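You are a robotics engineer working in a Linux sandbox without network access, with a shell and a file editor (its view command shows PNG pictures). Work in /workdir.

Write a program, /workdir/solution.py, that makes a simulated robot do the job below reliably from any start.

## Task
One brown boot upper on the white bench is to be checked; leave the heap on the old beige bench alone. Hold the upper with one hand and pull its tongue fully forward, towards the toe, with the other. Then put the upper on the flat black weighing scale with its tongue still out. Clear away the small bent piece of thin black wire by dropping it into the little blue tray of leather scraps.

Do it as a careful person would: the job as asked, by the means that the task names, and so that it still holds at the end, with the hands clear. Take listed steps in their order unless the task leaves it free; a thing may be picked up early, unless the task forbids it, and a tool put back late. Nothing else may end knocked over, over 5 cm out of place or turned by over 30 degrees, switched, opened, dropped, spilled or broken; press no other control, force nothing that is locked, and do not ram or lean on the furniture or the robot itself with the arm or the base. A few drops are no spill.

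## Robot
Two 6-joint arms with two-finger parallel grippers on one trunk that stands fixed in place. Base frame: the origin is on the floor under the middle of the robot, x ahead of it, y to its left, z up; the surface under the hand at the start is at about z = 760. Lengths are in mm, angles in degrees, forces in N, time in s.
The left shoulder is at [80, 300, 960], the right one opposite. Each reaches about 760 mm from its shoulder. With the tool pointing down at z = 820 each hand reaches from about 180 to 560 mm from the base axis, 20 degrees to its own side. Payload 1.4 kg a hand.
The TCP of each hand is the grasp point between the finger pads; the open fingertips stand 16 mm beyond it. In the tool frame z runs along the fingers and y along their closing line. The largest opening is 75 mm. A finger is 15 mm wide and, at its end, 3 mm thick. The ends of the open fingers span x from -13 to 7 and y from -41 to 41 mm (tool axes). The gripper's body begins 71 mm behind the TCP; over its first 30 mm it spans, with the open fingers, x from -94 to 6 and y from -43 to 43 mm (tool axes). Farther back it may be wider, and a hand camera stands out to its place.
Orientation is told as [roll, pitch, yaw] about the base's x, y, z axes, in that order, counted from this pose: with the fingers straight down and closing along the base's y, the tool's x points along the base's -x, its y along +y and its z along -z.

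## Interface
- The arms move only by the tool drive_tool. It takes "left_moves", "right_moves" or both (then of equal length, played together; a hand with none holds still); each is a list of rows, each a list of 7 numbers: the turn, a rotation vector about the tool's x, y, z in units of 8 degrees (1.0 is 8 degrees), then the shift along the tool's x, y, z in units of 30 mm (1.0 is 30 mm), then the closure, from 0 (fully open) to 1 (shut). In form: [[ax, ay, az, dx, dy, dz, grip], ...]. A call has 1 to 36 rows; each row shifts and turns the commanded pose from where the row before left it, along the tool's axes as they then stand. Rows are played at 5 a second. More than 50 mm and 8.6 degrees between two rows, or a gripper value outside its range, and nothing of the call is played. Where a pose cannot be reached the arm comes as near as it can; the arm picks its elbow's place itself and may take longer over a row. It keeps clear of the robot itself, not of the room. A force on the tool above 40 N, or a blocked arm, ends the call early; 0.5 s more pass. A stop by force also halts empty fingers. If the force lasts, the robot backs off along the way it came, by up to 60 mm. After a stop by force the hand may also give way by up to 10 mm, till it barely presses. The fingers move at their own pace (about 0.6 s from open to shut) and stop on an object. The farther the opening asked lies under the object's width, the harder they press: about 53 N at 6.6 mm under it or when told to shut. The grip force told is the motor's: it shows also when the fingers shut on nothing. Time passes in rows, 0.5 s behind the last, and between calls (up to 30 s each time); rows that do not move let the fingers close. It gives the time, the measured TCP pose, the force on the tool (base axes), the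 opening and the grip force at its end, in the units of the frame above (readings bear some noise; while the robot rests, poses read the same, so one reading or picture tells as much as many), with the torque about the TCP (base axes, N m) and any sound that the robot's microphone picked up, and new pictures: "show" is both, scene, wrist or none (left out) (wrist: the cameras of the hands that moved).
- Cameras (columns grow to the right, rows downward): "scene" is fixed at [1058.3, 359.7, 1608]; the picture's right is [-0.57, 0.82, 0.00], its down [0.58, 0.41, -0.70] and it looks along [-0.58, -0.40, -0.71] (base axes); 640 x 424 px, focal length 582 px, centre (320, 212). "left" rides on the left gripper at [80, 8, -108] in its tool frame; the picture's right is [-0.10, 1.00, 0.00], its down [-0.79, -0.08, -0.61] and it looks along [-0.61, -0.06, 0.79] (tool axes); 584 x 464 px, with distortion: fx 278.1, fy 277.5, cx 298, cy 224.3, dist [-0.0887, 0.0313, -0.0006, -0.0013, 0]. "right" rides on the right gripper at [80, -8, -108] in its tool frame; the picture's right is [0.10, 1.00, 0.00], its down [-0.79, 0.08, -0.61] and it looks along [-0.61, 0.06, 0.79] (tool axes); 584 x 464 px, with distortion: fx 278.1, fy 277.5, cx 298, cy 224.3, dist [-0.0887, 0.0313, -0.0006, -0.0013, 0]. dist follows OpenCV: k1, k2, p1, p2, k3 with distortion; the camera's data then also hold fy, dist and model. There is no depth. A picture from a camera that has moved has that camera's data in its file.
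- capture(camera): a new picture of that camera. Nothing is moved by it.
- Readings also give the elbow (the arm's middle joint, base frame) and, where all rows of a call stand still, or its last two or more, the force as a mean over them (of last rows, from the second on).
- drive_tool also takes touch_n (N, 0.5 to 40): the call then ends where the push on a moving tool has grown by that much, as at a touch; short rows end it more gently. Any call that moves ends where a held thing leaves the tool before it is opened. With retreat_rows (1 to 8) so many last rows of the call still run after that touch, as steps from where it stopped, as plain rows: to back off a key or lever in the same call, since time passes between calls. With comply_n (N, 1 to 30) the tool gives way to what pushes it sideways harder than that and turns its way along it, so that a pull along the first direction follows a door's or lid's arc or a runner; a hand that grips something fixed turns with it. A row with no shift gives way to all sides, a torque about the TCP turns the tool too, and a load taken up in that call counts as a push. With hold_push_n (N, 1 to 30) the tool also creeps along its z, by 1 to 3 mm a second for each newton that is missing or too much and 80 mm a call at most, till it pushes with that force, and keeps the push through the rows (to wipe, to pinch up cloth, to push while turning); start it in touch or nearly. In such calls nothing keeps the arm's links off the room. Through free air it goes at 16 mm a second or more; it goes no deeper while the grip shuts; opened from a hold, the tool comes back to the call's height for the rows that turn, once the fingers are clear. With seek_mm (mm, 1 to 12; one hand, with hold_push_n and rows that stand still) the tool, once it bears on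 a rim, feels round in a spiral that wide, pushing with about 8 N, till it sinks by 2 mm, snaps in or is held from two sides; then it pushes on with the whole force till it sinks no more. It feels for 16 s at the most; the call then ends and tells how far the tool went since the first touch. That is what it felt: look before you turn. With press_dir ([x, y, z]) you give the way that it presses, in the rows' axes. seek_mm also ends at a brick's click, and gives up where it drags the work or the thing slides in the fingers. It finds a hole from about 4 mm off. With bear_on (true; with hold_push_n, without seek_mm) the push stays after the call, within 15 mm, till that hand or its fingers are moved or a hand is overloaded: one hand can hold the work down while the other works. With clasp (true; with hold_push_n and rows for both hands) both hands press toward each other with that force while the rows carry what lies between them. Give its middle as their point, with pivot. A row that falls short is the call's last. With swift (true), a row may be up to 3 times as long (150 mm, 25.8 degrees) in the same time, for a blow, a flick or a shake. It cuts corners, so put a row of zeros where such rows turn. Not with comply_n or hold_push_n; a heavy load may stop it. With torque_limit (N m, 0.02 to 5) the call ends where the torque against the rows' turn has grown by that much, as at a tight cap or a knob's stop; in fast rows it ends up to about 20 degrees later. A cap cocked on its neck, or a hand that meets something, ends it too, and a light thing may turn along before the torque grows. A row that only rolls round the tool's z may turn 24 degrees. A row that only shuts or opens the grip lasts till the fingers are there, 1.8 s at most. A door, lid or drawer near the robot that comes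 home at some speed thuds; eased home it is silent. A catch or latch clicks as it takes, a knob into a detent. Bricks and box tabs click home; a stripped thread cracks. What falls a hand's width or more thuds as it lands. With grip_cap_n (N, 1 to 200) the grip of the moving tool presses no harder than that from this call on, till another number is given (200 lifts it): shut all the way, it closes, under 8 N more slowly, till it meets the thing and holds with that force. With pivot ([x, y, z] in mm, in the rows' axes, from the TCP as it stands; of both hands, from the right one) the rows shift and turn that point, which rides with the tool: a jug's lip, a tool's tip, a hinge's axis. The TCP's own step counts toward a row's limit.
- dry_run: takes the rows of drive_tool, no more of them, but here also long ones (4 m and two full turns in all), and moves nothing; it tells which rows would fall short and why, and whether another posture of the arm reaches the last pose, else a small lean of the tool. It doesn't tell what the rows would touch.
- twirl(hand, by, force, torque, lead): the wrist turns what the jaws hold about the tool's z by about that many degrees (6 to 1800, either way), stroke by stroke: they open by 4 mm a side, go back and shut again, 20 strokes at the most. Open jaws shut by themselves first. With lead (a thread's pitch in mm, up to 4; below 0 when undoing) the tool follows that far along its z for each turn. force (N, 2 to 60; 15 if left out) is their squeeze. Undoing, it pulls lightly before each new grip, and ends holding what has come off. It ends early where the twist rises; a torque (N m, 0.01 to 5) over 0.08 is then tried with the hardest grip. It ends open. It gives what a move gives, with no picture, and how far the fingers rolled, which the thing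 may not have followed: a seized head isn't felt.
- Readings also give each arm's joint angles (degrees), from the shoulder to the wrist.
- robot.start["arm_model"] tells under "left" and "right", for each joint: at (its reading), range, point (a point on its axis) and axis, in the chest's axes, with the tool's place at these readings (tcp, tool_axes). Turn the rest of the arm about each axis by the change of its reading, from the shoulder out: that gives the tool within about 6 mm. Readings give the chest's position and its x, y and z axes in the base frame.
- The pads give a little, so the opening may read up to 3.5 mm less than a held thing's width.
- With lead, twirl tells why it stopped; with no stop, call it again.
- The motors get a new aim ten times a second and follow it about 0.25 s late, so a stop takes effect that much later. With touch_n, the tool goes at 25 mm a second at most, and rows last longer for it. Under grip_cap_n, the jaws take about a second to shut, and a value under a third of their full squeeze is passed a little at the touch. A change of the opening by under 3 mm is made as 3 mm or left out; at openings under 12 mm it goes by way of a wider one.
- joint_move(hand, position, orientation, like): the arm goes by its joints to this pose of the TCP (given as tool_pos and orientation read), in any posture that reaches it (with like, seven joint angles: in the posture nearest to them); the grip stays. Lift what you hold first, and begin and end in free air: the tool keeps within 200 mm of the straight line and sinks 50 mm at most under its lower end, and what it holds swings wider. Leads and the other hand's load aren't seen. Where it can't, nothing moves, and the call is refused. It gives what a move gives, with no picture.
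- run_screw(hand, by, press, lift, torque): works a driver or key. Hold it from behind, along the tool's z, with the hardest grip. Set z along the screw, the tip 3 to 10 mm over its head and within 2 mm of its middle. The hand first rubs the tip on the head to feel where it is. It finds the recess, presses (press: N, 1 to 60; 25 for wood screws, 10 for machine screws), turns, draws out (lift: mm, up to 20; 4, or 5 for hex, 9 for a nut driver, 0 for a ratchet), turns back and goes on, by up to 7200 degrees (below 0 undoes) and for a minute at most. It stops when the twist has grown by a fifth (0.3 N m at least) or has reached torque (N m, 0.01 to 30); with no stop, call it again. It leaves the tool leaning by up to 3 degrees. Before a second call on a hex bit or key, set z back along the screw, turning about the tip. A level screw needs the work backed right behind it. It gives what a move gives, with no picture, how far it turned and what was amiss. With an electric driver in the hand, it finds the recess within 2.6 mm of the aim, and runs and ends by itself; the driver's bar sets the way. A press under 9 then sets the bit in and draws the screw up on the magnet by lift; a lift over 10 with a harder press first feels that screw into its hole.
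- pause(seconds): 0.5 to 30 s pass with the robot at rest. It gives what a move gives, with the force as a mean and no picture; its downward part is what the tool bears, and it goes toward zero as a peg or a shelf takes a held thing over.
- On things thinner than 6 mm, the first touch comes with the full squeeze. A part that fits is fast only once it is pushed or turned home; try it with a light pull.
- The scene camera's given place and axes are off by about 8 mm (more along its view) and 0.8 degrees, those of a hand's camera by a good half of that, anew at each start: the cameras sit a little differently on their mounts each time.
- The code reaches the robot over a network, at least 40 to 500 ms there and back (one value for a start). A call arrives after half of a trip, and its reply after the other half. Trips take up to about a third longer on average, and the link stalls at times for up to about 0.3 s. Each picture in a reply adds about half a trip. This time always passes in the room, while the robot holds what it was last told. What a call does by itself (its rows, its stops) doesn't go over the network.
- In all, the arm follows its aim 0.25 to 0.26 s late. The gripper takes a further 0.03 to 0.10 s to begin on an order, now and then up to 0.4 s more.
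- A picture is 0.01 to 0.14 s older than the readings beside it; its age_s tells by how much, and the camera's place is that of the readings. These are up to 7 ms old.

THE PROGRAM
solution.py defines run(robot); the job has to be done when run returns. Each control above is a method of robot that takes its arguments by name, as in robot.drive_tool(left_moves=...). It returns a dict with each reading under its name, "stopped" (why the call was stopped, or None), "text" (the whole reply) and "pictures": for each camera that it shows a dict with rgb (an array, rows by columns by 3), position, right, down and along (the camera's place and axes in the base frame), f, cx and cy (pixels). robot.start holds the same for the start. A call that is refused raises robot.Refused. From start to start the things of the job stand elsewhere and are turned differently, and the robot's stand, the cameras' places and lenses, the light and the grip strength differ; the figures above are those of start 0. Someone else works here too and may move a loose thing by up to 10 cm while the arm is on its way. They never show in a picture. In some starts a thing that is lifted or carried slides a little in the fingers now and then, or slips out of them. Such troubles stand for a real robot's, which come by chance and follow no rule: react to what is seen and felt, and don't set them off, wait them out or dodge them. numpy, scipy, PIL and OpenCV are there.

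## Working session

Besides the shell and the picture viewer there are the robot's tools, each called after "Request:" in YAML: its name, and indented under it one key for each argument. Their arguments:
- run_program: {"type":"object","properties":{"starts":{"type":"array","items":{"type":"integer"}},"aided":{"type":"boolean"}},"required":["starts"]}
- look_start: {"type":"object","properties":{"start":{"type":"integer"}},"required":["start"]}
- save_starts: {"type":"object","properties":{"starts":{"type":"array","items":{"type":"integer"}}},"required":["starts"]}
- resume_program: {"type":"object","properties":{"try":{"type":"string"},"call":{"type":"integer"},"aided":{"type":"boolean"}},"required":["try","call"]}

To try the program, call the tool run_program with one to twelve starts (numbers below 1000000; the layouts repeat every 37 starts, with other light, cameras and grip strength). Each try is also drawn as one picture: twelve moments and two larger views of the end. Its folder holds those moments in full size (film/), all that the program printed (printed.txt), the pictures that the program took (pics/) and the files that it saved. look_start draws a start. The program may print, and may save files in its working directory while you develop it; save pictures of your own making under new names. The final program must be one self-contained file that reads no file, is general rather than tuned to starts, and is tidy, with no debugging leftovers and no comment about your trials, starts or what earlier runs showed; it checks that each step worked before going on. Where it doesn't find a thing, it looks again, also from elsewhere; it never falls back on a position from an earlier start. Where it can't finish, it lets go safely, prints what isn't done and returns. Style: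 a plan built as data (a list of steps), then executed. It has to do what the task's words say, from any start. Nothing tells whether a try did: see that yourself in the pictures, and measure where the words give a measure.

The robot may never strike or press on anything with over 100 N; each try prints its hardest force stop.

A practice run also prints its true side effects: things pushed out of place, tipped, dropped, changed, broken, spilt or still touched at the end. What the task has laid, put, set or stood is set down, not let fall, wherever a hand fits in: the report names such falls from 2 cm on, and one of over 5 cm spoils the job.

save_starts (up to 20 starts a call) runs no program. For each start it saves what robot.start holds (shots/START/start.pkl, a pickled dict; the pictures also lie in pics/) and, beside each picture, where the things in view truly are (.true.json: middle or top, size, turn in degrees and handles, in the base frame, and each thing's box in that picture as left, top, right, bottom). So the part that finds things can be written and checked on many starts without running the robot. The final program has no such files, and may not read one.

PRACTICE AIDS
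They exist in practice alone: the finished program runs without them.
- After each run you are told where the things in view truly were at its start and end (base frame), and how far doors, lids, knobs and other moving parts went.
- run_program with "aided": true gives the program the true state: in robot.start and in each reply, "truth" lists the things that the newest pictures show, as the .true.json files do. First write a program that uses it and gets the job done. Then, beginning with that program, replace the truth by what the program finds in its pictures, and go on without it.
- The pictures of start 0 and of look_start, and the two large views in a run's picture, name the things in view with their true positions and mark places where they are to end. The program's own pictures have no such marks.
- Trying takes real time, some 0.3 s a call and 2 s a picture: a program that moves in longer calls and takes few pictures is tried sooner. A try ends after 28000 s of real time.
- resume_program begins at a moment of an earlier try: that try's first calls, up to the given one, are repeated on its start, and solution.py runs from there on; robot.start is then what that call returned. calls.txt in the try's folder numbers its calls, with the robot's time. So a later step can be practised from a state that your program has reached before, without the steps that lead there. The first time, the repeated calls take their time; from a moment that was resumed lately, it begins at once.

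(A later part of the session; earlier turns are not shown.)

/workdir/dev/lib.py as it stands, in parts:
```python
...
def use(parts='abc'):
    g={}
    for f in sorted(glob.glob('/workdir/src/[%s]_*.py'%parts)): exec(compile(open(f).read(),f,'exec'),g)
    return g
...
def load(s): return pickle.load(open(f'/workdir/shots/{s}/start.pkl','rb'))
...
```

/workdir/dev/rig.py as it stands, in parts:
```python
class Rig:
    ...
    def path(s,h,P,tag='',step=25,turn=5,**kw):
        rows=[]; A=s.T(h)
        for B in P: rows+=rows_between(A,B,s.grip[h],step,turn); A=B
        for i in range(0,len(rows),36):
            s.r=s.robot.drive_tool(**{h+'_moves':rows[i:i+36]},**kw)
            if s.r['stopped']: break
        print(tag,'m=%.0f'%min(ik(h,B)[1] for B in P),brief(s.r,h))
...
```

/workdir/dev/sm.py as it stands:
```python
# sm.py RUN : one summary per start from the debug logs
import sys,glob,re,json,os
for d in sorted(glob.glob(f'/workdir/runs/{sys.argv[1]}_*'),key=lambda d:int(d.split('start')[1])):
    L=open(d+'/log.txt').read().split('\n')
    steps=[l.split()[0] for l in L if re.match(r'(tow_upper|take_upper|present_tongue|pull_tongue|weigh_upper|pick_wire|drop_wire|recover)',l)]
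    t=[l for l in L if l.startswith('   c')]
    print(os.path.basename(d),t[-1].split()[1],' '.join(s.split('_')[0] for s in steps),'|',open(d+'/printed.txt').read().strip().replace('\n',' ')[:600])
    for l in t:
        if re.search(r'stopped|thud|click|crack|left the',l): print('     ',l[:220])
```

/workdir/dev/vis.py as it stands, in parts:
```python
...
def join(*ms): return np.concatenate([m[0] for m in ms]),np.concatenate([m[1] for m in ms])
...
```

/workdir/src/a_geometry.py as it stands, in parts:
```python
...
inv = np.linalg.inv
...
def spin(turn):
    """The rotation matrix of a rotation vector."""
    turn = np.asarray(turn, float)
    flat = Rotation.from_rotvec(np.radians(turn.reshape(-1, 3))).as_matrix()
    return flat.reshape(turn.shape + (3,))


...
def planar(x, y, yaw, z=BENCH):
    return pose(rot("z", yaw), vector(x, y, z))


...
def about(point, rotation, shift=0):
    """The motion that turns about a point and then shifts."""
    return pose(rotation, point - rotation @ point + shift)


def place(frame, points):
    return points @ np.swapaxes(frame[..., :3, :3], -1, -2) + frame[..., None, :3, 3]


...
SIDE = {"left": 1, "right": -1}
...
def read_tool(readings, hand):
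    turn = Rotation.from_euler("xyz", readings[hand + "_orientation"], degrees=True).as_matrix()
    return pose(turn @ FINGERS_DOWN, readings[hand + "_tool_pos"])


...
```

Request:
run_program:
  starts: [112,113,128,134,129,131,115,123]
  aided: true

```text
start 112: the program ran to its end; ended at 280 s after 179 calls; force stops 0; side effects: none; picture: runs/023_start112/film.png
truly, at the start (base frame, mm): boot upper middle [498.0, 23.0, 827.0], turned -171.0 degrees; boot tongue middle [495.0, 24.0, 869.0], turned to -0.0 degrees (shut 0.0, open 75.0); kitchen scale pan top [575.0, 260.0, 778.0], turned -90.0 degrees; bent wire tie middle [592.0, -285.0, 774.0], turned -116.0 degrees; scrap tray middle [806.0, -143.0, 777.0], turned -48.0 degrees; long white string middle [369.0, -336.0, 761.0]; kitchen scale tare button middle [471.0, 205.0, 779.0], slid to -0.0 (shut 0.0, open 2.0); zero key middle [560.0, 383.0, 816.0], slid to -0.0 (shut 0.0, open 6.0); kitchen scale middle [557.0, 260.0, 769.0], turned -90.0 degrees; count key middle [560.0, 415.0, 816.0], slid to -0.0 (shut 0.0, open 6.0); strip of arrow stickers middle [263.0, -195.0, 764.0], its own corners [[248.0, -106.0, 760.0], [232.0, -280.0, 760.0], [275.0, -284.0, 771.0], [291.0, -109.0, 771.0]], 89% lying open; mobile phone middle [344.0, -540.0, 765.0], turned -88.0 degrees; white string scrap middle [691.0, -339.0, 762.0]; boot upper middle [425.0, -725.0, 803.0], turned -58.0 degrees; boot upper middle [359.0, -727.0, 915.0], turned -50.0 degrees; leather offcut middle [781.0, -168.0, 765.0], turned -48.0 degrees
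truly, at the end (base frame, mm): boot upper middle [567.0, 266.0, 845.0], turned -20.0 degrees; boot tongue middle [638.0, 239.0, 889.0], turned to 75.0 degrees (shut 0.0, open 75.0); kitchen scale pan top [573.0, 273.0, 778.0], turned -97.0 degrees; bent wire tie middle [818.0, -145.0, 777.0], turned 170.0 degrees; scrap tray middle [806.0, -143.0, 777.0], turned -48.0 degrees; long white string middle [369.0, -336.0, 761.0]; strip of arrow stickers middle [263.0, -195.0, 764.0], its own corners [[248.0, -106.0, 760.0], [232.0, -280.0, 760.0], [275.0, -284.0, 771.0], [291.0, -109.0, 771.0]], 89% lying open; mobile phone middle [344.0, -540.0, 765.0], turned -88.0 degrees; zero key middle [560.0, 383.0, 816.0], slid to -0.0 (shut 0.0, open 6.0); count key middle [560.0, 415.0, 816.0], slid to -0.0 (shut 0.0, open 6.0); kitchen scale middle [555.0, 276.0, 769.0], turned -97.0 degrees; boot upper middle [359.0, -727.0, 915.0], turned -50.0 degrees
truly, parts that move: boot tongue turns from 0 (shut) to 75 (open) degrees: -0 at the start, -0 to 75 on the way, 75 at the end; kitchen scale tare button slides from 0 (shut) to 2 (open) mm: -0 at the start, -0 to -0 on the way, -0 at the end; zero key slides from 0 (shut) to 6 (open) mm: -0 at the start, -0 to -0 on the way, -0 at the end; count key slides from 0 (shut) to 6 (open) mm: -0 at the start, -0 to -0 on the way, -0 at the end; boot tongue turns from 0 (shut) to 75 (open) degrees: 75 at the start, 75 to 75 on the way, 75 at the end; boot tongue turns from -50 (shut) to 20 (open) degrees: -0 at the start, -0 to -0 on the way, -0 at the end
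All steps are done and checked.

start 113: the program ran to its end; ended at 201 s after 119 calls; force stops 0; side effects: none; picture: runs/023_start113/film.png
truly, at the start (base frame, mm): boot upper middle [571.0, 49.0, 827.0], turned -2.0 degrees; boot tongue middle [573.0, 48.0, 869.0], turned to -0.0 degrees (shut 0.0, open 75.0); kitchen scale pan top [518.0, 263.0, 778.0], turned -90.0 degrees; bent wire tie middle [540.0, -54.0, 774.0], turned -29.0 degrees; scrap tray middle [812.0, -110.0, 777.0], turned 56.0 degrees; strip of arrow stickers middle [363.0, -245.0, 764.0], its own corners [[348.0, -156.0, 760.0], [332.0, -330.0, 760.0], [375.0, -334.0, 771.0], [391.0, -159.0, 771.0]], 89% lying open; long white string middle [469.0, -386.0, 761.0]; mobile phone middle [444.0, -590.0, 765.0], turned -88.0 degrees; kitchen scale middle [500.0, 263.0, 769.0], turned -90.0 degrees; white string scrap middle [791.0, -389.0, 762.0]
truly, at the end (base frame, mm): boot upper middle [529.0, 262.0, 845.0], turned -19.0 degrees; boot tongue middle [600.0, 236.0, 889.0], turned to 74.9 degrees (shut 0.0, open 75.0); kitchen scale pan top [518.0, 263.0, 778.0], turned -90.0 degrees; bent wire tie middle [779.0, -101.0, 777.0], turned 10.0 degrees; scrap tray middle [812.0, -110.0, 777.0], turned 56.0 degrees; strip of arrow stickers middle [356.0, -254.0, 764.0], its own corners [[328.0, -168.0, 760.0], [338.0, -343.0, 760.0], [381.0, -341.0, 771.0], [371.0, -166.0, 771.0]], 89% lying open; kitchen scale tare button middle [414.0, 208.0, 779.0], slid to -0.0 (shut 0.0, open 2.0); long white string middle [464.0, -388.0, 761.0]; kitchen scale middle [500.0, 263.0, 769.0], turned -90.0 degrees; mobile phone middle [444.0, -590.0, 765.0], turned -88.0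 degrees; zero key middle [660.0, 333.0, 816.0], slid to -0.0 (shut 0.0, open 6.0); count key middle [660.0, 365.0, 816.0], slid to -0.0 (shut 0.0, open 6.0)
truly, parts that move: boot tongue turns from 0 (shut) to 75 (open) degrees: -0 at the start, -0 to 75 on the way, 74.9 at the end; zero key slides from 0 (shut) to 6 (open) mm: -0 at the start, -0 to -0 on the way, -0 at the end; count key slides from 0 (shut) to 6 (open) mm: -0 at the start, -0 to -0 on the way, -0 at the end; kitchen scale tare button slides from 0 (shut) to 2 (open) mm: -0 at the start, -0 to -0 on the way, -0 at the end
All steps are done and checked.

start 128: the program ran to its end; ended at 253 s after 144 calls; force stops 0; side effects: none; picture: runs/023_start128/film.png
truly, at the start (base frame, mm): boot upper middle [681.0, -22.0, 827.0], turned 22.0 degrees; boot tongue middle [684.0, -22.0, 869.0], turned to -0.0 degrees (shut 0.0, open 75.0); kitchen scale pan top [533.0, 210.0, 778.0], turned -90.0 degrees; bent wire tie middle [484.0, -194.0, 774.0], turned 103.0 degrees; scrap tray middle [823.0, -198.0, 777.0], turned -87.0 degrees; zero key middle [510.0, 333.0, 816.0], slid to -0.0 (shut 0.0, open 6.0); count key middle [510.0, 365.0, 816.0], slid to -0.0 (shut 0.0, open 6.0); long white string middle [319.0, -386.0, 761.0]; kitchen scale tare button middle [429.0, 155.0, 779.0], slid to -0.0 (shut 0.0, open 2.0); kitchen scale middle [515.0, 210.0, 769.0], turned -90.0 degrees; strip of arrow stickers middle [213.0, -245.0, 764.0], its own corners [[198.0, -156.0, 760.0], [182.0, -330.0, 760.0], [225.0, -334.0, 771.0], [241.0, -159.0, 771.0]], 89% lying open; white string scrap middle [641.0, -389.0, 762.0]; mobile phone middle [294.0, -590.0, 765.0], turned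 -88.0 degrees; leather offcut middle [788.0, -201.0, 765.0], turned -88.0 degrees; leather offcut middle [812.0, -207.0, 765.0], turned -86.0 degrees
truly, at the end (base frame, mm): boot upper middle [541.0, 209.0, 845.0], turned -20.0 degrees; boot tongue middle [613.0, 181.0, 889.0], turned to 75.0 degrees (shut 0.0, open 75.0); kitchen scale pan top [533.0, 210.0, 778.0], turned -90.0 degrees; bent wire tie middle [815.0, -223.0, 777.0], turned 128.0 degrees; scrap tray middle [823.0, -198.0, 777.0], turned -87.0 degrees; long white string middle [319.0, -386.0, 761.0]; strip of arrow stickers middle [213.0, -245.0, 764.0], its own corners [[198.0, -156.0, 760.0], [182.0, -330.0, 760.0], [225.0, -334.0, 771.0], [241.0, -159.0, 771.0]], 89% lying open; zero key middle [510.0, 333.0, 816.0], slid to -0.0 (shut 0.0, open 6.0); count key middle [510.0, 365.0, 816.0], slid to -0.0 (shut 0.0, open 6.0); mobile phone middle [294.0, -590.0, 765.0], turned -88.0 degrees; kitchen scale middle [515.0, 210.0, 769.0], turned -90.0 degrees; boot upper middle [309.0, -777.0, 915.0], turned -50.0 degrees; white string scrap middle [641.0, -389.0, 762.0]
truly, parts that move: boot tongue turns from 0 (shut) to 75 (open) degrees: -0 at the start, -0 to 75 on the way, 75 at the end; zero key slides from 0 (shut) to 6 (open) mm: -0 at the start, -0 to -0 on the way, -0 at the end; count key slides from 0 (shut) to 6 (open) mm: -0 at the start, -0 to -0 on the way, -0 at the end; kitchen scale tare button slides from 0 (shut) to 2 (open) mm: -0 at the start, -0 to -0 on the way, -0 at the end
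All steps are done and checked.

start 134: the program ran to its end; ended at 229 s after 137 calls; force stops 0; side effects: none; picture: runs/023_start134/film.png
truly, at the start (base frame, mm): boot upper middle [662.0, -72.0, 827.0], turned -4.0 degrees; boot tongue middle [664.0, -74.0, 869.0], turned to -0.0 degrees (shut 0.0, open 75.0); kitchen scale pan top [577.0, 210.0, 778.0], turned -90.0 degrees; bent wire tie middle [665.0, -252.0, 774.0], turned 129.0 degrees; scrap tray middle [833.0, -226.0, 777.0], turned 117.0 degrees; strip of arrow stickers middle [363.0, -245.0, 764.0], its own corners [[348.0, -156.0, 760.0], [332.0, -330.0, 760.0], [375.0, -334.0, 771.0], [391.0, -160.0, 771.0]], 89% lying open; kitchen scale tare button middle [473.0, 155.0, 779.0], slid to -0.0 (shut 0.0, open 2.0); kitchen scale middle [559.0, 210.0, 769.0], turned -90.0 degrees; long white string middle [469.0, -386.0, 761.0]; zero key middle [660.0, 333.0, 816.0], slid to -0.0 (shut 0.0, open 6.0); count key middle [660.0, 365.0, 816.0], slid to -0.0 (shut 0.0, open 6.0)
truly, at the end (base frame, mm): boot upper middle [585.0, 202.0, 845.0], turned -20.0 degrees; boot tongue middle [656.0, 175.0, 889.0], turned to 75.0 degrees (shut 0.0, open 75.0); kitchen scale pan top [577.0, 210.0, 778.0], turned -90.0 degrees; bent wire tie middle [831.0, -223.0, 778.0], turned 177.0 degrees; scrap tray middle [833.0, -226.0, 777.0], turned 117.0 degrees; strip of arrow stickers middle [363.0, -245.0, 764.0], its own corners [[348.0, -156.0, 760.0], [332.0, -330.0, 760.0], [375.0, -334.0, 771.0], [391.0, -160.0, 771.0]], 89% lying open; long white string middle [469.0, -386.0, 761.0]; kitchen scale tare button middle [473.0, 155.0, 779.0], slid to -0.0 (shut 0.0, open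 2.0); mobile phone middle [444.0, -591.0, 765.0], turned -88.0 degrees; kitchen scale middle [559.0, 210.0, 769.0], turned -90.0 degrees; zero key middle [660.0, 333.0, 816.0], slid to -0.0 (shut 0.0, open 6.0); count key middle [660.0, 365.0, 816.0], slid to -0.0 (shut 0.0, open 6.0)
truly, parts that move: boot tongue turns from 0 (shut) to 75 (open) degrees: -0 at the start, -0 to 75 on the way, 75 at the end; kitchen scale tare button slides from 0 (shut) to 2 (open) mm: -0 at the start, -0 to -0 on the way, -0 at the end; zero key slides from 0 (shut) to 6 (open) mm: -0 at the start, -0 to -0 on the way, -0 at the end; count key slides from 0 (shut) to 6 (open) mm: -0 at the start, -0 to -0 on the way, -0 at the end
All steps are done and checked.

start 129: the program ran to its end; ended at 369 s after 232 calls; force stops 0; side effects: none; picture: runs/023_start129/film.png
truly, at the start (base frame, mm): boot upper middle [541.0, -18.0, 827.0], turned 179.0 degrees; boot tongue middle [539.0, -17.0, 869.0], turned to -0.0 degrees (shut 0.0, open 75.0); kitchen scale pan top [468.0, 201.0, 778.0], turned -90.0 degrees; bent wire tie middle [410.0, -199.0, 774.0], turned 79.0 degrees; scrap tray middle [694.0, -167.0, 777.0], turned -54.0 degrees; kitchen scale tare button middle [364.0, 146.0, 779.0], slid to -0.0 (shut 0.0, open 2.0); strip of arrow stickers middle [313.0, -295.0, 764.0], its own corners [[298.0, -206.0, 760.0], [282.0, -380.0, 760.0], [325.0, -384.0, 771.0], [341.0, -210.0, 771.0]], 89% lying open; kitchen scale middle [450.0, 201.0, 769.0], turned -90.0 degrees; long white string middle [419.0, -436.0, 761.0]
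truly, at the end (base frame, mm): boot upper middle [471.0, 193.0, 845.0], turned -22.0 degrees; boot tongue middle [540.0, 163.0, 889.0], turned to 74.3 degrees (shut 0.0, open 75.0); kitchen scale pan top [467.0, 204.0, 778.0], turned -92.0 degrees; bent wire tie middle [695.0, -158.0, 777.0], turned 12.0 degrees; scrap tray middle [694.0, -167.0, 777.0], turned -54.0 degrees; strip of arrow stickers middle [313.0, -295.0, 764.0], its own corners [[298.0, -206.0, 760.0], [282.0, -380.0, 760.0], [325.0, -384.0, 771.0], [341.0, -210.0, 771.0]], 89% lying open; long white string middle [419.0, -436.0, 761.0]; kitchen scale middle [449.0, 204.0, 769.0], turned -92.0 degrees; count key middle [610.0, 315.0, 816.0], slid to -0.0 (shut 0.0, open 6.0); zero key middle [610.0, 283.0, 816.0], slid to -0.0 (shut 0.0, open 6.0); mobile phone middle [394.0, -641.0, 765.0], turned -88.0 degrees
truly, parts that move: boot tongue turns from 0 (shut) to 75 (open) degrees: -0 at the start, -0 to 75 on the way, 74.3 at the end; kitchen scale tare button slides from 0 (shut) to 2 (open) mm: -0 at the start, -0 to -0 on the way, -0 at the end; zero key slides from 0 (shut) to 6 (open) mm: -0 at the start, -0 to -0 on the way, -0 at the end; count key slides from 0 (shut) to 6 (open) mm: -0 at the start, -0 to -0 on the way, -0 at the end
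Setback in 'put the upper on the scale': a move was stopped (stopped in row 10 (left hand): the held thing left the tool; the commanded pose is now the measured one).
Setback in 'put the upper on the scale': the upper slides in the fingers.
All steps are done and checked.

start 131: the program ran to its end; ended at 282 s after 177 calls; force stops 0; side effects: none; picture: runs/023_start131/film.png
truly, at the start (base frame, mm): boot upper middle [583.0, -26.0, 827.0], turned -171.0 degrees; boot tongue middle [580.0, -25.0, 869.0], turned to -0.0 degrees (shut 0.0, open 75.0); kitchen scale pan top [575.0, 210.0, 778.0], turned -90.0 degrees; bent wire tie middle [468.0, -155.0, 774.0], turned -131.0 degrees; scrap tray middle [699.0, -246.0, 777.0], turned 99.0 degrees; strip of arrow stickers middle [313.0, -245.0, 764.0], its own corners [[298.0, -156.0, 760.0], [282.0, -330.0, 760.0], [325.0, -334.0, 771.0], [341.0, -159.0, 771.0]], 89% lying open; kitchen scale tare button middle [471.0, 155.0, 779.0], slid to -0.0 (shut 0.0, open 2.0); long white string middle [419.0, -386.0, 761.0]; kitchen scale middle [557.0, 210.0, 769.0], turned -90.0 degrees
truly, at the end (base frame, mm): boot upper middle [581.0, 207.0, 845.0], turned -20.0 degrees; boot tongue middle [653.0, 180.0, 889.0], turned to 75.0 degrees (shut 0.0, open 75.0); kitchen scale pan top [575.0, 210.0, 778.0], turned -90.0 degrees; bent wire tie middle [709.0, -250.0, 777.0], turned 170.0 degrees; scrap tray middle [699.0, -246.0, 777.0], turned 99.0 degrees; strip of arrow stickers middle [313.0, -245.0, 764.0], its own corners [[298.0, -156.0, 760.0], [282.0, -330.0, 760.0], [325.0, -334.0, 771.0], [341.0, -159.0, 771.0]], 89% lying open; long white string middle [419.0, -386.0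, 761.0]; kitchen scale tare button middle [471.0, 155.0, 779.0], slid to -0.0 (shut 0.0, open 2.0); mobile phone middle [394.0, -590.0, 765.0], turned -88.0 degrees; zero key middle [610.0, 333.0, 816.0], slid to -0.0 (shut 0.0, open 6.0); count key middle [610.0, 365.0, 816.0], slid to -0.0 (shut 0.0, open 6.0); kitchen scale middle [557.0, 210.0, 769.0], turned -90.0 degrees
truly, parts that move: boot tongue turns from 0 (shut) to 75 (open) degrees: -0 at the start, -0 to 75 on the way, 75 at the end; kitchen scale tare button slides from 0 (shut) to 2 (open) mm: -0 at the start, -0 to -0 on the way, -0 at the end; zero key slides from 0 (shut) to 6 (open) mm: -0 at the start, -0 to -0 on the way, -0 at the end; count key slides from 0 (shut) to 6 (open) mm: -0 at the start, -0 to -0 on the way, -0 at the end
Setback in 'bring the upper within the left hand's reach': a move was stopped (stopped in row 5 (right hand): the held thing left the tool; the commanded pose is now the measured one).
All steps are done and checked.

start 115: the program ran to its end; ended at 398 s after 212 calls; force stops 0; side effects: none; picture: runs/023_start115/film.png
truly, at the start (base frame, mm): boot upper middle [516.0, 48.0, 827.0], turned -171.0 degrees; boot tongue middle [513.0, 49.0, 869.0], turned to -0.0 degrees (shut 0.0, open 75.0); kitchen scale pan top [518.0, 305.0, 778.0], turned -90.0 degrees; bent wire tie middle [487.0, -98.0, 774.0], turned 162.0 degrees; scrap tray middle [710.0, -224.0, 777.0], turned 125.0 degrees; kitchen scale tare button middle [414.0, 250.0, 779.0], slid to -0.0 (shut 0.0, open 2.0); strip of arrow stickers middle [363.0, -195.0, 764.0], its own corners [[348.0, -106.0, 760.0], [332.0, -280.0, 760.0], [375.0, -284.0, 771.0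], [391.0, -109.0, 771.0]], 89% lying open; kitchen scale middle [500.0, 305.0, 769.0], turned -90.0 degrees; long white string middle [469.0, -336.0, 761.0]
truly, at the end (base frame, mm): boot upper middle [531.0, 308.0, 845.0], turned -20.0 degrees; boot tongue middle [602.0, 281.0, 889.0], turned to 74.9 degrees (shut 0.0, open 75.0); kitchen scale pan top [518.0, 305.0, 778.0], turned -90.0 degrees; bent wire tie middle [720.0, -213.0, 777.0], turned 166.0 degrees; scrap tray middle [710.0, -224.0, 777.0], turned 125.0 degrees; kitchen scale tare button middle [414.0, 250.0, 779.0], slid to -0.0 (shut 0.0, open 2.0); strip of arrow stickers middle [363.0, -195.0, 764.0], its own corners [[348.0, -106.0, 760.0], [332.0, -280.0, 760.0], [375.0, -284.0, 771.0], [391.0, -109.0, 771.0]], 89% lying open; long white string middle [469.0, -336.0, 761.0]; kitchen scale middle [500.0, 305.0, 769.0], turned -90.0 degrees; mobile phone middle [444.0, -540.0, 765.0], turned -88.0 degrees; boot upper middle [459.0, -727.0, 915.0], turned -50.0 degrees; zero key middle [660.0, 383.0, 816.0], slid to -0.0 (shut 0.0, open 6.0); count key middle [660.0, 415.0, 816.0], slid to -0.0 (shut 0.0, open 6.0)
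truly, parts that move: boot tongue turns from 0 (shut) to 75 (open) degrees: -0 at the start, -0 to 75 on the way, 74.9 at the end; kitchen scale tare button slides from 0 (shut) to 2 (open) mm: -0 at the start, -0 to -0 on the way, -0 at the end; zero key slides from 0 (shut) to 6 (open) mm: -0 at the start, -0 to -0 on the way, -0 at the end; count key slides from 0 (shut) to 6 (open) mm: -0 at the start, -0 to -0 on the way, -0 at the end
All steps are done and checked.

start 123: the program ran to its end; ended at 196 s after 117 calls; force stops 0; side effects: none; picture: runs/023_start123/film.png
truly, at the start (base frame, mm): boot upper middle [494.0, 14.0, 827.0], turned 5.0 degrees; boot tongue middle [497.0, 13.0, 869.0], turned to -0.0 degrees (shut 0.0, open 75.0); kitchen scale pan top [418.0, 246.0, 778.0], turned -90.0 degrees; bent wire tie middle [410.0, -160.0, 774.0], turned -58.0 degrees; scrap tray middle [551.0, -189.0, 777.0], turned -175.0 degrees; kitchen scale tare button middle [314.0, 191.0, 779.0], slid to -0.0 (shut 0.0, open 2.0); strip of arrow stickers middle [263.0, -245.0, 764.0], its own corners [[248.0, -156.0, 760.0], [232.0, -330.0, 760.0], [275.0, -334.0, 771.0], [291.0, -160.0, 771.0]], 89% lying open; kitchen scale middle [400.0, 246.0, 769.0], turned -90.0 degrees; leather offcut middle [546.0, -154.0, 765.0], turned -175.0 degrees; leather offcut middle [541.0, -178.0, 765.0], turned -174.0 degrees; long white string middle [369.0, -386.0, 761.0]; leather offcut middle [551.0, -201.0, 765.0], turned 176.0 degrees; leather offcut middle [546.0, -226.0, 765.0], turned -167.0 degrees; zero key middle [560.0, 333.0, 816.0], slid to -0.0 (shut 0.0, open 6.0)
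truly, at the end (base frame, mm): boot upper middle [429.0, 243.0, 845.0], turned -19.0 degrees; boot tongue middle [500.0, 218.0, 889.0], turned to 74.8 degrees (shut 0.0, open 75.0); kitchen scale pan top [418.0, 246.0, 778.0], turned -90.0 degrees; bent wire tie middle [552.0, -183.0, 777.0], turned 12.0 degrees; scrap tray middle [551.0, -189.0, 777.0], turned -175.0 degrees; strip of arrow stickers middle [263.0, -245.0, 764.0], its own corners [[248.0, -156.0, 760.0], [232.0, -330.0, 760.0], [275.0, -334.0, 771.0], [291.0, -160.0, 771.0]], 89% lying open; long white string middle [369.0, -386.0, 761.0]; kitchen scale tare button middle [314.0, 191.0, 779.0], slid to -0.0 (shut 0.0, open 2.0); kitchen scale middle [400.0, 246.0, 769.0], turned -90.0 degrees; zero key middle [560.0, 333.0, 816.0], slid to -0.0 (shut 0.0, open 6.0); count key middle [560.0, 365.0, 816.0], slid to -0.0 (shut 0.0, open 6.0); mobile phone middle [344.0, -590.0, 765.0], turned -88.0 degrees; leather offcut middle [546.0, -226.0, 765.0], turned -167.0 degrees; leather offcut middle [551.0, -201.0, 765.0], turned 176.0 degrees; leather offcut middle [541.0, -178.0, 765.0], turned -174.0 degrees; leather offcut middle [546.0, -154.0, 765.0], turned -175.0 degrees
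truly, parts that move: boot tongue turns from 0 (shut) to 75 (open) degrees: -0 at the start, -0 to 75 on the way, 74.8 at the end; kitchen scale tare button slides from 0 (shut) to 2 (open) mm: -0 at the start, -0 to -0 on the way, -0 at the end; zero key slides from 0 (shut) to 6 (open) mm: -0 at the start, -0 to -0 on the way, -0 at the end; count key slides from 0 (shut) to 6 (open) mm: -0 at the start, -0 to -0 on the way, -0 at the end
All steps are done and checked.
```

```bash
cd /workdir; python3 dev/sm.py 023 | cut -c1-170; sed -n '/^weigh_upper/,/^release/p' runs/023_start112/log.txt | cut -c1-130; echo; sed -n '/^weigh_upper/,/^recover/p' runs/023_start129/log.txt | cut -c1-130 | head -70
```

```text
023_start112 t278 tow take take pull weigh pick drop | All steps are done and checked.
023_start113 t198 take present pull weigh pick drop | All steps are done and checked.
023_start115 t394 tow tow take take take pull weigh pick drop | All steps are done and checked.
023_start123 t193 take present pull weigh pick drop | All steps are done and checked.
023_start128 t250 take take pull weigh pick drop | All steps are done and checked.
023_start129 t366 tow take take take pull weigh recover take weigh recover take weigh pick drop | Setback in 'put the upper on the scale': a move was stopped (stopped in 
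         c133 t224 n11 l[438 74 936][7 -61 -29] F[0 0 -0] w0.0 m44  stopped in row 10 (left hand): the held thing left the tool; the commanded pose is now the measured on
023_start131 t280 tow take recover take take pull weigh pick drop | Setback in 'bring the upper within the left hand's reach': a move was stopped (stopped in row 5 (right
         c46 t78 n11 r[375 15 924][-5 -23 4] F[1 0 -0] w0.0 m13  stopped in row 5 (right hand): the held thing left the tool; the commanded pose is now the measured one 
023_start134 t224 take take pull weigh pick drop | All steps are done and checked.
weigh_upper
  f40 scale/scene q0.65 [566 254 -1 -0] b[-2.1 0.0 0.0]  T[557 260 769 -90] 
  f41 tray/scene q0.74 [819 -160 -48 -0] b[-2.1 0.0 0.0]  T[806 -143 777 -48] 
  f42 wire/scene q0.98 [601 -309 -118 -1] b[-2.1 0.0 0.0]  T[592 -285 774 -116] 
carry_upper [584 254 -21]
   c116 t188 n2 l[405 53 890][15 -59 -87] F[0 0 -6] w8.6 m44   
  f43 boot/scene q0.73 [396 -32 -80 75] b[-4.6 -0.1 -1.2] h17 T[387 -15 -81 75] z-3 tilt3 
   c118 t190 n1 l[403 51 893][14 -58 -87] F[1 0 -5] w8.6 m45   
  f44 boot/scene q0.73 [394 -33 -80 75] b[-2.6 -0.6 -1.3] h19 T[384 -16 -82 75] z-4 tilt4 
   c120 t194 n10 l[515 25 908][16 -60 -75] F[-5 1 -2] w8.4 m37   
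  f45 boot/scene q0.81 [532 -63 -66 75] b[1.3 -3.8 -3.2] h33 T[511 -45 -68 75] z-7 tilt7 
   c122 t197 n9 l[571 57 894][18 -65 -62] F[-4 1 0] w8.4 m36   
  f46 boot/scene q0.81 [610 -37 -52 75] b[3.8 -0.1 -0.8] h23 T[589 -17 -53 75] z-3 tilt3 
   c124 t201 n10 l[556 156 902][10 -64 -40] F[4 -4 -4] w8.4 m47   
  f47 boot/scene q0.78 [611 67 -38 75] b[2.0 1.4 -2.3] h27 T[591 85 -37 75] z0 tilt5 
   c126 t203 n2 l[564 189 910][17 -64 -43] F[-0 -0 -4] w8.4 m47   
  f48 boot/scene q0.75 [626 110 -34 75] b[1.3 -0.1 -1.6] h30 T[605 126 -33 75] z8 tilt4 
   c128 t205 n2 l[561 173 917][20 -63 -46] F[3 -0 -5] w8.4 m47   
   c129 t208 n12 l[509 311 922][17 -66 -29] F[4 -0 -3] w8.4 m39   
  f49 boot/scene q0.80 [590 240 -20 75] b[-6.5 1.4 -2.0] h51 T[567 255 -19 75] z27 tilt2 
   c131 t210 n3 l[504 323 908][22 -68 -33] F[3 -1 -1] w8.4 m34   
   c132 t211 n1 l[504 324 908][23 -68 -34] F[0 0 2] w8.4 m34   
   c133 t212 n1 l[504 324 908][23 -68 -35] F[-0 -1 3] w8.4 m34   
   c134 t213 n1 l[504 322 908][24 -68 -36] F[-3 0 7] w8.4 m34   
   c135 t214 n1 l[504 324 907][24 -68 -36] F[-4 -1 6] w8.4 m34   
   c136 t216 n8 l[504 324 907][24 -68 -36] F[-1 -0 5] w8.4 m34 {'hold_push_n': 3}  
  f50 boot/scene q0.77 [589 251 -21 74] b[-4.6 0.8 1.1] h43 T[565 266 -20 75] z17 tilt2 
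release_upper

weigh_upper
  f50 scale/scene q0.62 [452 200 -0 -0] b[-4.5 0.0 -0.0]  T[450 201 769 -90] 
  f51 tray/scene q0.81 [693 -173 125 -0] b[-4.5 -0.0 -0.0]  T[694 -167 777 -54] 
carry_upper [470 200 -20]
   c128 t218 n2 l[345 20 887][11 -56 -34] F[-0 2 -5] w8.4 m25   
  f52 boot/scene q0.80 [396 -38 -31 75] b[-4.0 -0.9 -1.0] h11 T[387 -40 -32 75] z-4 tilt3 
   c130 t220 n2 l[346 18 892][12 -56 -35] F[2 -1 -6] w8.4 m29   
  f53 boot/scene q0.78 [395 -40 -31 75] b[-4.0 -1.4 -1.3] h15 T[387 -43 -33 75] z-1 tilt4 
   c132 t221 n1 l[348 15 899][11 -57 -35] F[1 0 -6] w8.4 m32   
   c133 t224 n11 l[438 74 936][7 -61 -29] F[0 0 -0] w0.0 m44  stopped in row 10 (left hand): the held thing left the tool; the com
!! Setback a move was stopped (stopped in row 10 (left hand): the held thing left the tool; the commanded pose is now the measured
recover
weigh_upper
  f62 scale/scene q0.68 [450 195 -0 0] b[-4.5 0.0 -0.0]  T[450 201 769 -90] 
  f63 tray/scene q0.81 [691 -173 -55 -0] b[-4.5 0.0 -0.0]  T[694 -167 777 -54] 
  f64 wire/scene q0.97 [400 -201 78 -0] b[-4.5 0.0 -0.0]  T[410 -199 774 79] 
carry_upper [468 195 -20]
   c153 t255 n2 l[393 85 887][10 -57 -35] F[-0 -1 -6] w10.1 m32   
  f65 boot/scene q0.83 [437 23 -34 72] b[-0.9 1.0 -0.9] h7 T[439 27 -28 73] z-1 tilt0 
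!! Setback the upper slides in the fingers
recover
weigh_upper
  f74 scale/scene q0.67 [450 198 -1 0] b[-4.5 0.0 0.0]  T[449 202 769 -91] 
  f75 tray/scene q0.81 [691 -172 -55 0] b[-4.5 0.0 0.0]  T[694 -167 777 -54] 
  f76 wire/scene q0.98 [401 -200 81 -4] b[-4.5 0.0 0.0]  T[410 -199 774 79] 
carry_upper [468 197 -21]
   c176 t288 n2 l[386 90 884][10 -57 -31] F[2 -2 -4] w9.2 m30   
  f77 boot/scene q0.82 [437 30 -31 73] b[-5.4 0.3 -2.2] h12 T[431 27 -32 74] z-3 tilt3 
   c178 t290 n1 l[386 88 889][13 -58 -34] F[-3 3 -3] w9.2 m31   
  f78 boot/scene q0.83 [437 29 -31 73] b[-4.7 -0.5 -1.0] h17 T[430 25 -33 74] z4 tilt2 
   c180 t292 n1 l[388 88 893][14 -58 -35] F[-1 1 -4] w9.2 m31   
   c181 t294 n9 l[478 99 927][13 -60 -31] F[-7 2 -2] w9.2 m49   
  f79 boot/scene q0.83 [533 40 -29 73] b[-4.3 0.3 0.3] h57 T[526 36 -30 74] z50 tilt0 
   c183 t297 n5 l[519 126 914][12 -59 -28] F[-3 1 -1] w9.2 m48   
  f80 boot/scene q0.81 [574 68 -26 73] b[-2.8 0.8 -0.4] h42 T[569 65 -27 74] z33 tilt1 
   c185 t300 n6 l[492 179 910][13 -58 -26] F[7 -2 -3] w9.2 m44   
  f81 boot/scene q0.79 [549 123 -24 73] b[-3.4 -0.0 -1.1] h36 T[544 120 -25 74] z26 tilt2 
   c187 t301 n1 l[487 181 916][14 -59 -27] F[4 -2 -2] w9.2 m43   
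  f82 boot/scene q0.79 [545 125 -24 73] b[-4.4 0.1 -0.1] h43 T[540 122 -25 74] z36 tilt1 
   c189 t304 n8 l[409 249 916][13 -60 -23] F[6 -0 -2] w8.7 m22   
  f83 boot/scene q0.78 [471 197 -19 73] b[-0.9 0.9 -0.5] h41 T[465 195 -20 74] z33 tilt2 
   c191 t306 n2 l[406 250 910][15 -60 -26] F[0 0 0] w8.7 m20   
   c192 t308 n8 l[409 250 896][15 -61 -26] F[-0 -1 1] w8.7 m19 {'hold_push_n': 3}  
   c193 t310 n8 l[413 248 895][16 -62 -27] F[1 -1 4] w8.7 m18 {'hold_push_n': 3}  
  f84 boot/scene q0.76 [476 195 -21 73] b[-5.1 0.6 1.7] h23 T[470 193 -22 74] z18 tilt1 
release_upper
let_go
   c195 t313 n3 l[413 249 895][16 -62 -27] F[0 0 1] w39.8 m18 {'grip_cap_n': 200}  
   c196 t316 n9 l[319 262 972][12 -54 -24] F[0 2 -4] w39.8 m26   
   c197 t318 n8 l[280 339 1015][-2 -12 0] F[-4 -2 -3] w39.8 m14   
   c198 t319 n1 l[280 340 1015][-3 -12 1] F[-0 -1 2] w39.8 m14   
  f85 boot/scene q0.79 [473 194 -22 73] b[-4.5 0.0 0.0]  T[471 193 -22 74] z18 tilt0 
pick_wire
   c200 t324 n16 r[396 -238 975][-2 -18 90] F[3 1 2] w45.1 m16   
   c201 t325 n1 r[394 -237 971][-1 -18 90] F[0 -0 2] w45.1 m16   
   c202 t326 n3 r[394 -237 970][-1 -18 90] F[-0 0 -0] w50.1 m16 {'grip_cap_n': 200}  
  f86 wire/right q0.97 [404 -193 79 -1] b[0.9 0.6 1.0]  T[410 -199 774 79] 
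   c204 t329 n8 r[396 -221 863][-1 -20 89] F[1 -0 3] w50.1 m39   
  f87 wire/right q0.93 [404 -193 79 -1] b[5.7 -0.8 1.6]  T[410 -199 774 79] 
   c206 t331 n5 r[398 -203 807][-2 -21 88] F[2 -1 2] w50.1 m44   
  f88 wire/right q0.86 [406 -190 79 -3] b[7.9 -2.4 0.8]  T[410 -199 774 79] 
   c208 t334 n2 r[395 -189 780][0 -22 88] F[-3 -2 1] w50.1 m44   
   c209 t335 n1 r[400 -188 783][-0 -23 88] F[-3 -2 0] w50.1 m44   
   c210 t338 n8 r[403 -187 776][-1 -23 88] F[-2 -3 5] w50.1 m44 {'hold_push_n': 3}  
shut_on wire right
   c211 t339 n3 r[403 -185 777][-1 -23 88] F[-3 -2 7] w2.5 m44 {'grip_cap_n': 200}  
   c212 t341 n7 r[400 -186 864][0 -23 88] F[1 -0 -2] w2.5 m37   
   c213 t342 n1 r[404 -185 876][-1 -23 88] F[-1 -0 -1] w2.5 m35   
  wire in hand True pic 77 T[412 -194 872 85]
drop_wire
```

```bash
cd /workdir; sed -n '/^present/,/^weigh/p' runs/023_start113/log.txt | cut -c1-130; echo; grep -B16 "^!!" runs/023_start131/log.txt | cut -c1-130
```

```text
present_tongue
carry_upper [480 -160 -40]
   c21 t38 n2 l[496 84 890][4 -56 1] F[-3 1 -4] w8.6 m40   
  f11 boot/scene q0.76 [563 49 -5 3] b[2.4 -0.1 -0.3] h5 T[563 50 -6 -0] z-4 tilt4 
   c23 t40 n2 l[497 84 904][6 -55 0] F[-1 0 -5] w8.6 m38   
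  f12 boot/scene q0.78 [562 50 -5 3] b[3.2 -0.7 -0.9] h18 T[562 51 -6 -0] z5 tilt5 
   c25 t43 n1 l[502 82 912][4 -56 2] F[1 -1 -4] w8.6 m37   
   c26 t46 n16 l[492 -39 948][13 -60 -48] F[-2 3 -2] w8.6 m32   
  f13 boot/scene q0.75 [528 -105 -45 3] b[-0.1 -1.4 2.0] h65 T[524 -104 -47 -0] z56 tilt4 
   c28 t51 n13 l[472 -127 912][15 -60 -76] F[-6 5 -2] w7.6 m25   
  f14 boot/scene q0.77 [486 -198 -67 3] b[5.5 0.4 3.8] h28 T[477 -197 -70 -0] z15 tilt5 
   c30 t54 n7 l[448 -142 900][8 -57 -71] F[5 -4 -3] w7.6 m24   
  f15 boot/scene q0.78 [457 -212 -67 3] b[3.6 -0.3 0.4] h13 T[448 -210 -70 -0] z0 tilt2 
   c32 t56 n1 l[447 -139 908][7 -57 -69] F[-3 3 -4] w7.6 m24   
  f16 boot/scene q0.79 [456 -210 -66 3] b[2.0 0.1 -0.2] h22 T[447 -208 -70 -0] z9 tilt2 
   c34 t60 n11 l[442 -102 915][2 -57 -38] F[2 -1 -3] w7.6 m30   
  f17 boot/scene q0.79 [482 -168 -41 3] b[4.2 1.0 -0.7] h28 T[475 -165 -43 -0] z17 tilt2 
   c36 t62 n2 l[438 -95 903][3 -57 -39] F[3 -3 -3] w7.6 m32   
   c37 t64 n8 l[441 -100 893][3 -58 -39] F[0 0 0] w7.6 m33 {'hold_push_n': 3}  
  f18 boot/scene q0.78 [484 -166 -40 3] b[2.5 1.0 0.6] h8 T[477 -163 -42 -0] z1 tilt1 
pull_tongue
   c39 t67 n8 r[390 -239 974][4 -52 31] F[4 -1 3] w75.1 m43   
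   c40 t68 n1 r[389 -236 976][3 -52 32] F[4 -2 0] w75.1 m43   
   c41 t70 n3 r[389 -235 976][3 -52 32] F[1 -0 -0] w59.9 m43 {'grip_cap_n': 200}  
  f19 boot/right q0.67 [485 -167 -45 1] b[6.6 -2.9 -5.6]  T[477 -163 -42 -0] z1 tilt1 [-2 1 -6]
   c43 t73 n6 r[407 -207 934][14 -66 17] F[1 -2 4] w59.9 m24   
  f20 boot/right q0.63 [485 -169 -44 -0] b[9.9 -5.3 -5.4]  T[477 -164 -42 -0] z1 tilt1 
   c45 t76 n6 r[465 -175 898][18 -66 14] F[-3 -1 2] w59.9 m32   
   c46 t77 n1 r[468 -174 901][18 -67 14] F[-2 -2 2] w59.9 m32   
  f21 boot/right q0.52 [485 -165 -43 -1] b[8.8 -4.0 -6.0]  T[477 -164 -42 -0] z1 tilt1 
shut_on tongue right
   c48 t83 n3 r[470 -173 904][17 -68 15] F[-1 -1 1] w14.0 m33 {'grip_cap_n': 20}  
   c49 t86 n15 r[515 -214 916][56 -42 -20] F[-4 1 1] w13.3 m43   
   c50 t90 n13 r[550 -245 899][67 -16 -25] F[-1 -0 4] w13.0 m26   
   c51 t93 n7 r[560 -251 894][72 -3 -25] F[-5 4 7] w14.9 m19   
   c52 t94 n4 r[561 -254 893][77 4 -23] F[-8 8 11] w17.1 m14   
   c53 t96 n3 r[559 -258 881][77 6 -24] F[-1 3 6] w45.5 m13 {'grip_cap_n': 200}  
   c54 t98 n6 r[524 -312 892][76 9 -24] F[-6 11 6] w45.5 m10   
  f22 boot/right q0.48 [471 -183 -48 74] b[-1.9 -2.0 -7.3]  T[456 -183 -46 75] z0 tilt1 
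   c56 t103 n15 r[438 -395 956][48 8 -27] F[3 -3 -1] w45.2 m2   
   c57 t105 n11 r[406 -367 994][38 4 -21] F[5 -4 1] w45.2 m1   
   c58 t108 n15 r[281 -339 1015][2 -2 0] F[4 -2 2] w45.2 m6   
  f23 boot/scene q0.77 [478 -175 -41 74] b[6.3 -0.2 1.5] h5 T[471 -170 -43 75] z1 tilt1 
weigh_upper

   c33 t62 n5 r[430 -22 949][-4 -20 -10] F[0 0 -0] w40.0 m3   
  f13 boot/right q0.48 [380 15 164 10] b[-7.3 -3.1 4.0]  T[383 -4 167 11] z0 tilt0 
   c35 t66 n5 r[439 -33 876][-3 -21 -10] F[2 4 0] w40.0 m12   
   c36 t66 n1 r[441 -36 879][-2 -21 -10] F[3 4 0] w40.0 m13   
   c37 t67 n1 r[440 -36 880][-3 -20 -10] F[1 0 -4] w40.0 m13   
   c38 t68 n1 r[440 -34 883][-2 -21 -10] F[-3 -2 -2] w40.0 m12   
  f14 boot/right q0.42 [380 15 165 9] b[-6.8 -2.6 5.6]  T[383 -4 167 11] z0 tilt0 
shut_on boot right
   c40 t71 n3 r[440 -35 884][-2 -21 -10] F[3 2 -0] w7.2 m12 {'grip_cap_n': 200}  
  f15 boot/scene q0.72 [385 14 169 9] b[2.3 -1.7 -0.7] h-1 T[382 -5 169 11] z0 tilt0 
carry_upper [400 20 -30]
   c42 t74 n3 r[440 -32 915][-4 -22 -10] F[1 2 -3] w7.2 m9   
  f16 boot/scene q0.75 [384 16 169 9] b[-2.1 -0.7 0.0] h25 T[382 -4 168 11] z25 tilt1 
   c44 t76 n4 r[393 -3 912][-6 -22 -5] F[4 5 -1] w7.2 m11   
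  f17 boot/scene q0.71 [334 35 175 9] b[-0.5 0.9 0.2] h20 T[335 15 174 11] z11 tilt5 
   c46 t78 n11 r[375 15 924][-5 -23 4] F[1 0 -0] w0.0 m13  stopped in row 5 (right hand): the held thing left the tool; the comman
!! Setback a move was stopped (stopped in row 5 (right hand): the held thing left the tool; the commanded pose is now the measured
```

```bash
cd /workdir/dev; export OMP_NUM_THREADS=1 OPENBLAS_NUM_THREADS=1; cat > t_h.py <<'E'
from lib import *
globals().update(use('abc'))
rows=[]
for d in sorted(glob.glob('/workdir/runs/02[2-9]_*')):
    F=pickle.load(open(d+'/fits.pkl','rb')); ref=None; out=[]
    for k,f in enumerate(F):
        if f['name']=='boot' and f['cam'] in SIDE and f['ok']: lasthand=f['cam']; lastk=k; 
        if f['name']=='boot' and f['cam']=='scene' and f['doubt'][7]>1 and f['ok']:
            R=f['readings']; hs=[h for h in SIDE if 3<R[h+'_width']<14 and R[h+'_tool_pos'][2]<975]
            if not hs: continue
            h=hs[0]; T=f['truth']['boot upper']; ht=T['centre'][2]-827
            cam=lambda b: about(f['pivot'],spin(b[3:]),b[:3])@f['frame']
            B=cam(f['prior'][4:])@inv(cam(f['guess'][4:]))@planar(*f['guess'][:3],f['level'])
            hs_=place(B,np.array([[0,0,67.]]))[0,2]-827
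            tool=read_tool(R,h); tcp=tool[:3,3]
            if lastk==k-1 and lasthand==h and F[k-1]['readings'][h+'_width']>30 and F[k-1]['readings'][h+'_width']<45:
                flat=planar(*f['guess'][:3],760+ht*0+ (18 if ht>12 else 0)); pin=place(inv(flat),tcp[None])[0]; pin0=np.r_[pin[:2],115]
                ref=(tcp[2],flat[2,3]-760,pin0,R[h+'_width'],hs_-ht); out.append('|')
            if ref is None: continue
            hh=ref[1]+tcp[2]-ref[0]+ (B[:3,:3]@(np.array([0,0,67.])-ref[2]))[2]-(67-115)
            out.append(f"{hs_-ht:.0f}/{hh-ht:.0f}{'*' if abs(R[h+'_width']-ref[3])>.7 else ''}")
            if abs(R[h+'_width']-ref[3])<.7: rows.append((hs_-ht,hh-ht,hs_-ht-ref[4],h=='left'))
    print(os.path.basename(d),' '.join(out))
r=np.array(rows); print(len(r),'mean',r.mean(0),'sd',r.std(0),'max',r.max(0),'min',r.min(0)); print(np.corrcoef(r.T).round(2).tolist())
for w in (0,.25,.5,.75,1): e=w*r[:,0]+(1-w)*r[:,1]; print(w,e.mean().round(1),e.std().round(1),e.max().round(1))
E
python3 t_h.py
```

```text
022_start12 | 5/1 7/3 5/2 7/2 19/30* 11/33* 9/35* 8/36* 7/37* | 3/1 | 3/1 7/5 4/6 1/5 1/5 8/5* 9/5* 9/6* 11/6*
022_start3 | -0/-0 1/2* -2/1* 3/1* 6/-1* 3/-1* 2/-2* 3/-2* | 7/3 5/2 4/2 4/3 2/2 -0/-0 -2/-1 -3/-1 -1/-3 -0/-0 -2/-1 -2/-1 -2/-0 -4/-1 -4/-1 -4/-3 -3/-1 -4/-2 -3/-1 -3/-1 -3/-1 -4/-1 -4/-3
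022_start33 | -2/0 -2/2 -3/2 -5/-3 -6/-5 1/-5 4/-3 1/-3 | 2/1 | 2/-1 1/5 -1/5 -4/5 -3/4 -7/2 -3/1 -1/0 -1/-0
022_start34 | -2/-3 -3/-3 -6/-1 -7/1 -8/1 -10/1 -9/2 -10/2 | -6/-2 17/29* 15/28* 12/28* 9/29* 7/29* 4/29* 2/29* -0/28* | -1/-1 12/21* 11/22* | -6/1 -8/1 -11/1 -10/3 -10/4 -3/3 -5/1 -7/1 | 6/5 3/4 -3/5 -5/5 | -4/2 -6/2 -6/2 -7/1 -13/1 -15/0 -12/-1 -12/-1
023_start112 | 5/3 12/4 15/6 16/5 20/6 22/2 25/-3 23/-8 | 4/1 10/1 13/3 14/3 22/5 20/6 16/6 14/8 20/5 20/4
023_start113 | -1/2 0/5 0/6 4/6 7/11* 7/14* 7/13* 5/13* 5/12* 2/11* -0/11* -3/12* -9/11* -3/8* 0/8* -3/5* -4/4*
023_start115 | -5/-0 -8/-1 -8/1 -0/3 2/-1 4/-1 1/-3 -4/-5 -6/-6 | 1/1 1/1 2/1 -1/4 -5/4 -0/2 4/1 5/0 | 4/2 -2/1 -6/1 -9/2 -12/2 -14/2 -12/3 -11/3 -11/2
023_start123 | -1/2 -2/4 -4/5 -5/4 -5/5 -5/6 -7/6 -5/5 -5/6 -7/7 -12/8 -14/8 -16/9 -18/10 -12/8 -7/6
023_start128 | 4/1 4/2 4/2 3/2 2/2 1/5 1/8 0/7 | -2/4 0/2 -1/3 -1/3 -0/2 -1/3 -2/2 -3/1 -3/2 -4/-0
023_start129 | -1/-1 -2/1 -3/0 2/4 0/3 -1/2 0/3 -0/3 | 1/1 3/1 3/1 5/2 5/6 3/3 7/2 7/1 | 7/1 7/1 7/2 7/3 | 5/0 7/9* | 5/0 7/2 7/2 6/1 5/1 5/2 4/1 4/4 3/2
023_start131 | -2/2 -4/2 -2/5 | 1/2 4/4 2/5 1/6 4/1 6/-5 8/-5 | 5/3 7/3 7/3 8/5 3/4 -1/3 2/4 1/4 1/2 1/1
023_start134 | -7/1 -7/3 -9/3 -9/3 -9/0 -10/-2 -9/-5 -10/-6 | -7/2 -12/0 -13/3 -13/2 -11/1 -9/0 -10/1 -9/1 -11/0 -11/-2
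232 mean [-0.6  1.8 -1.5  0.7] sd [7.6 2.9 6.3 0.5] max [24.8  9.9 20.2  1. ] min [-18.1  -8.1 -18.1   0. ]
[[1.0, 0.07, 0.84, -0.07], [0.07, 1.0, -0.0, 0.16], [0.84, -0.0, 1.0, -0.25], [-0.07, 0.16, -0.25, 1.0]]
0 1.8 2.9 9.9
0.25 1.2 3.0 9.6
0.5 0.6 4.1 13.9
0.75 -0.0 5.8 18.2
1 -0.6 7.6 24.8
```

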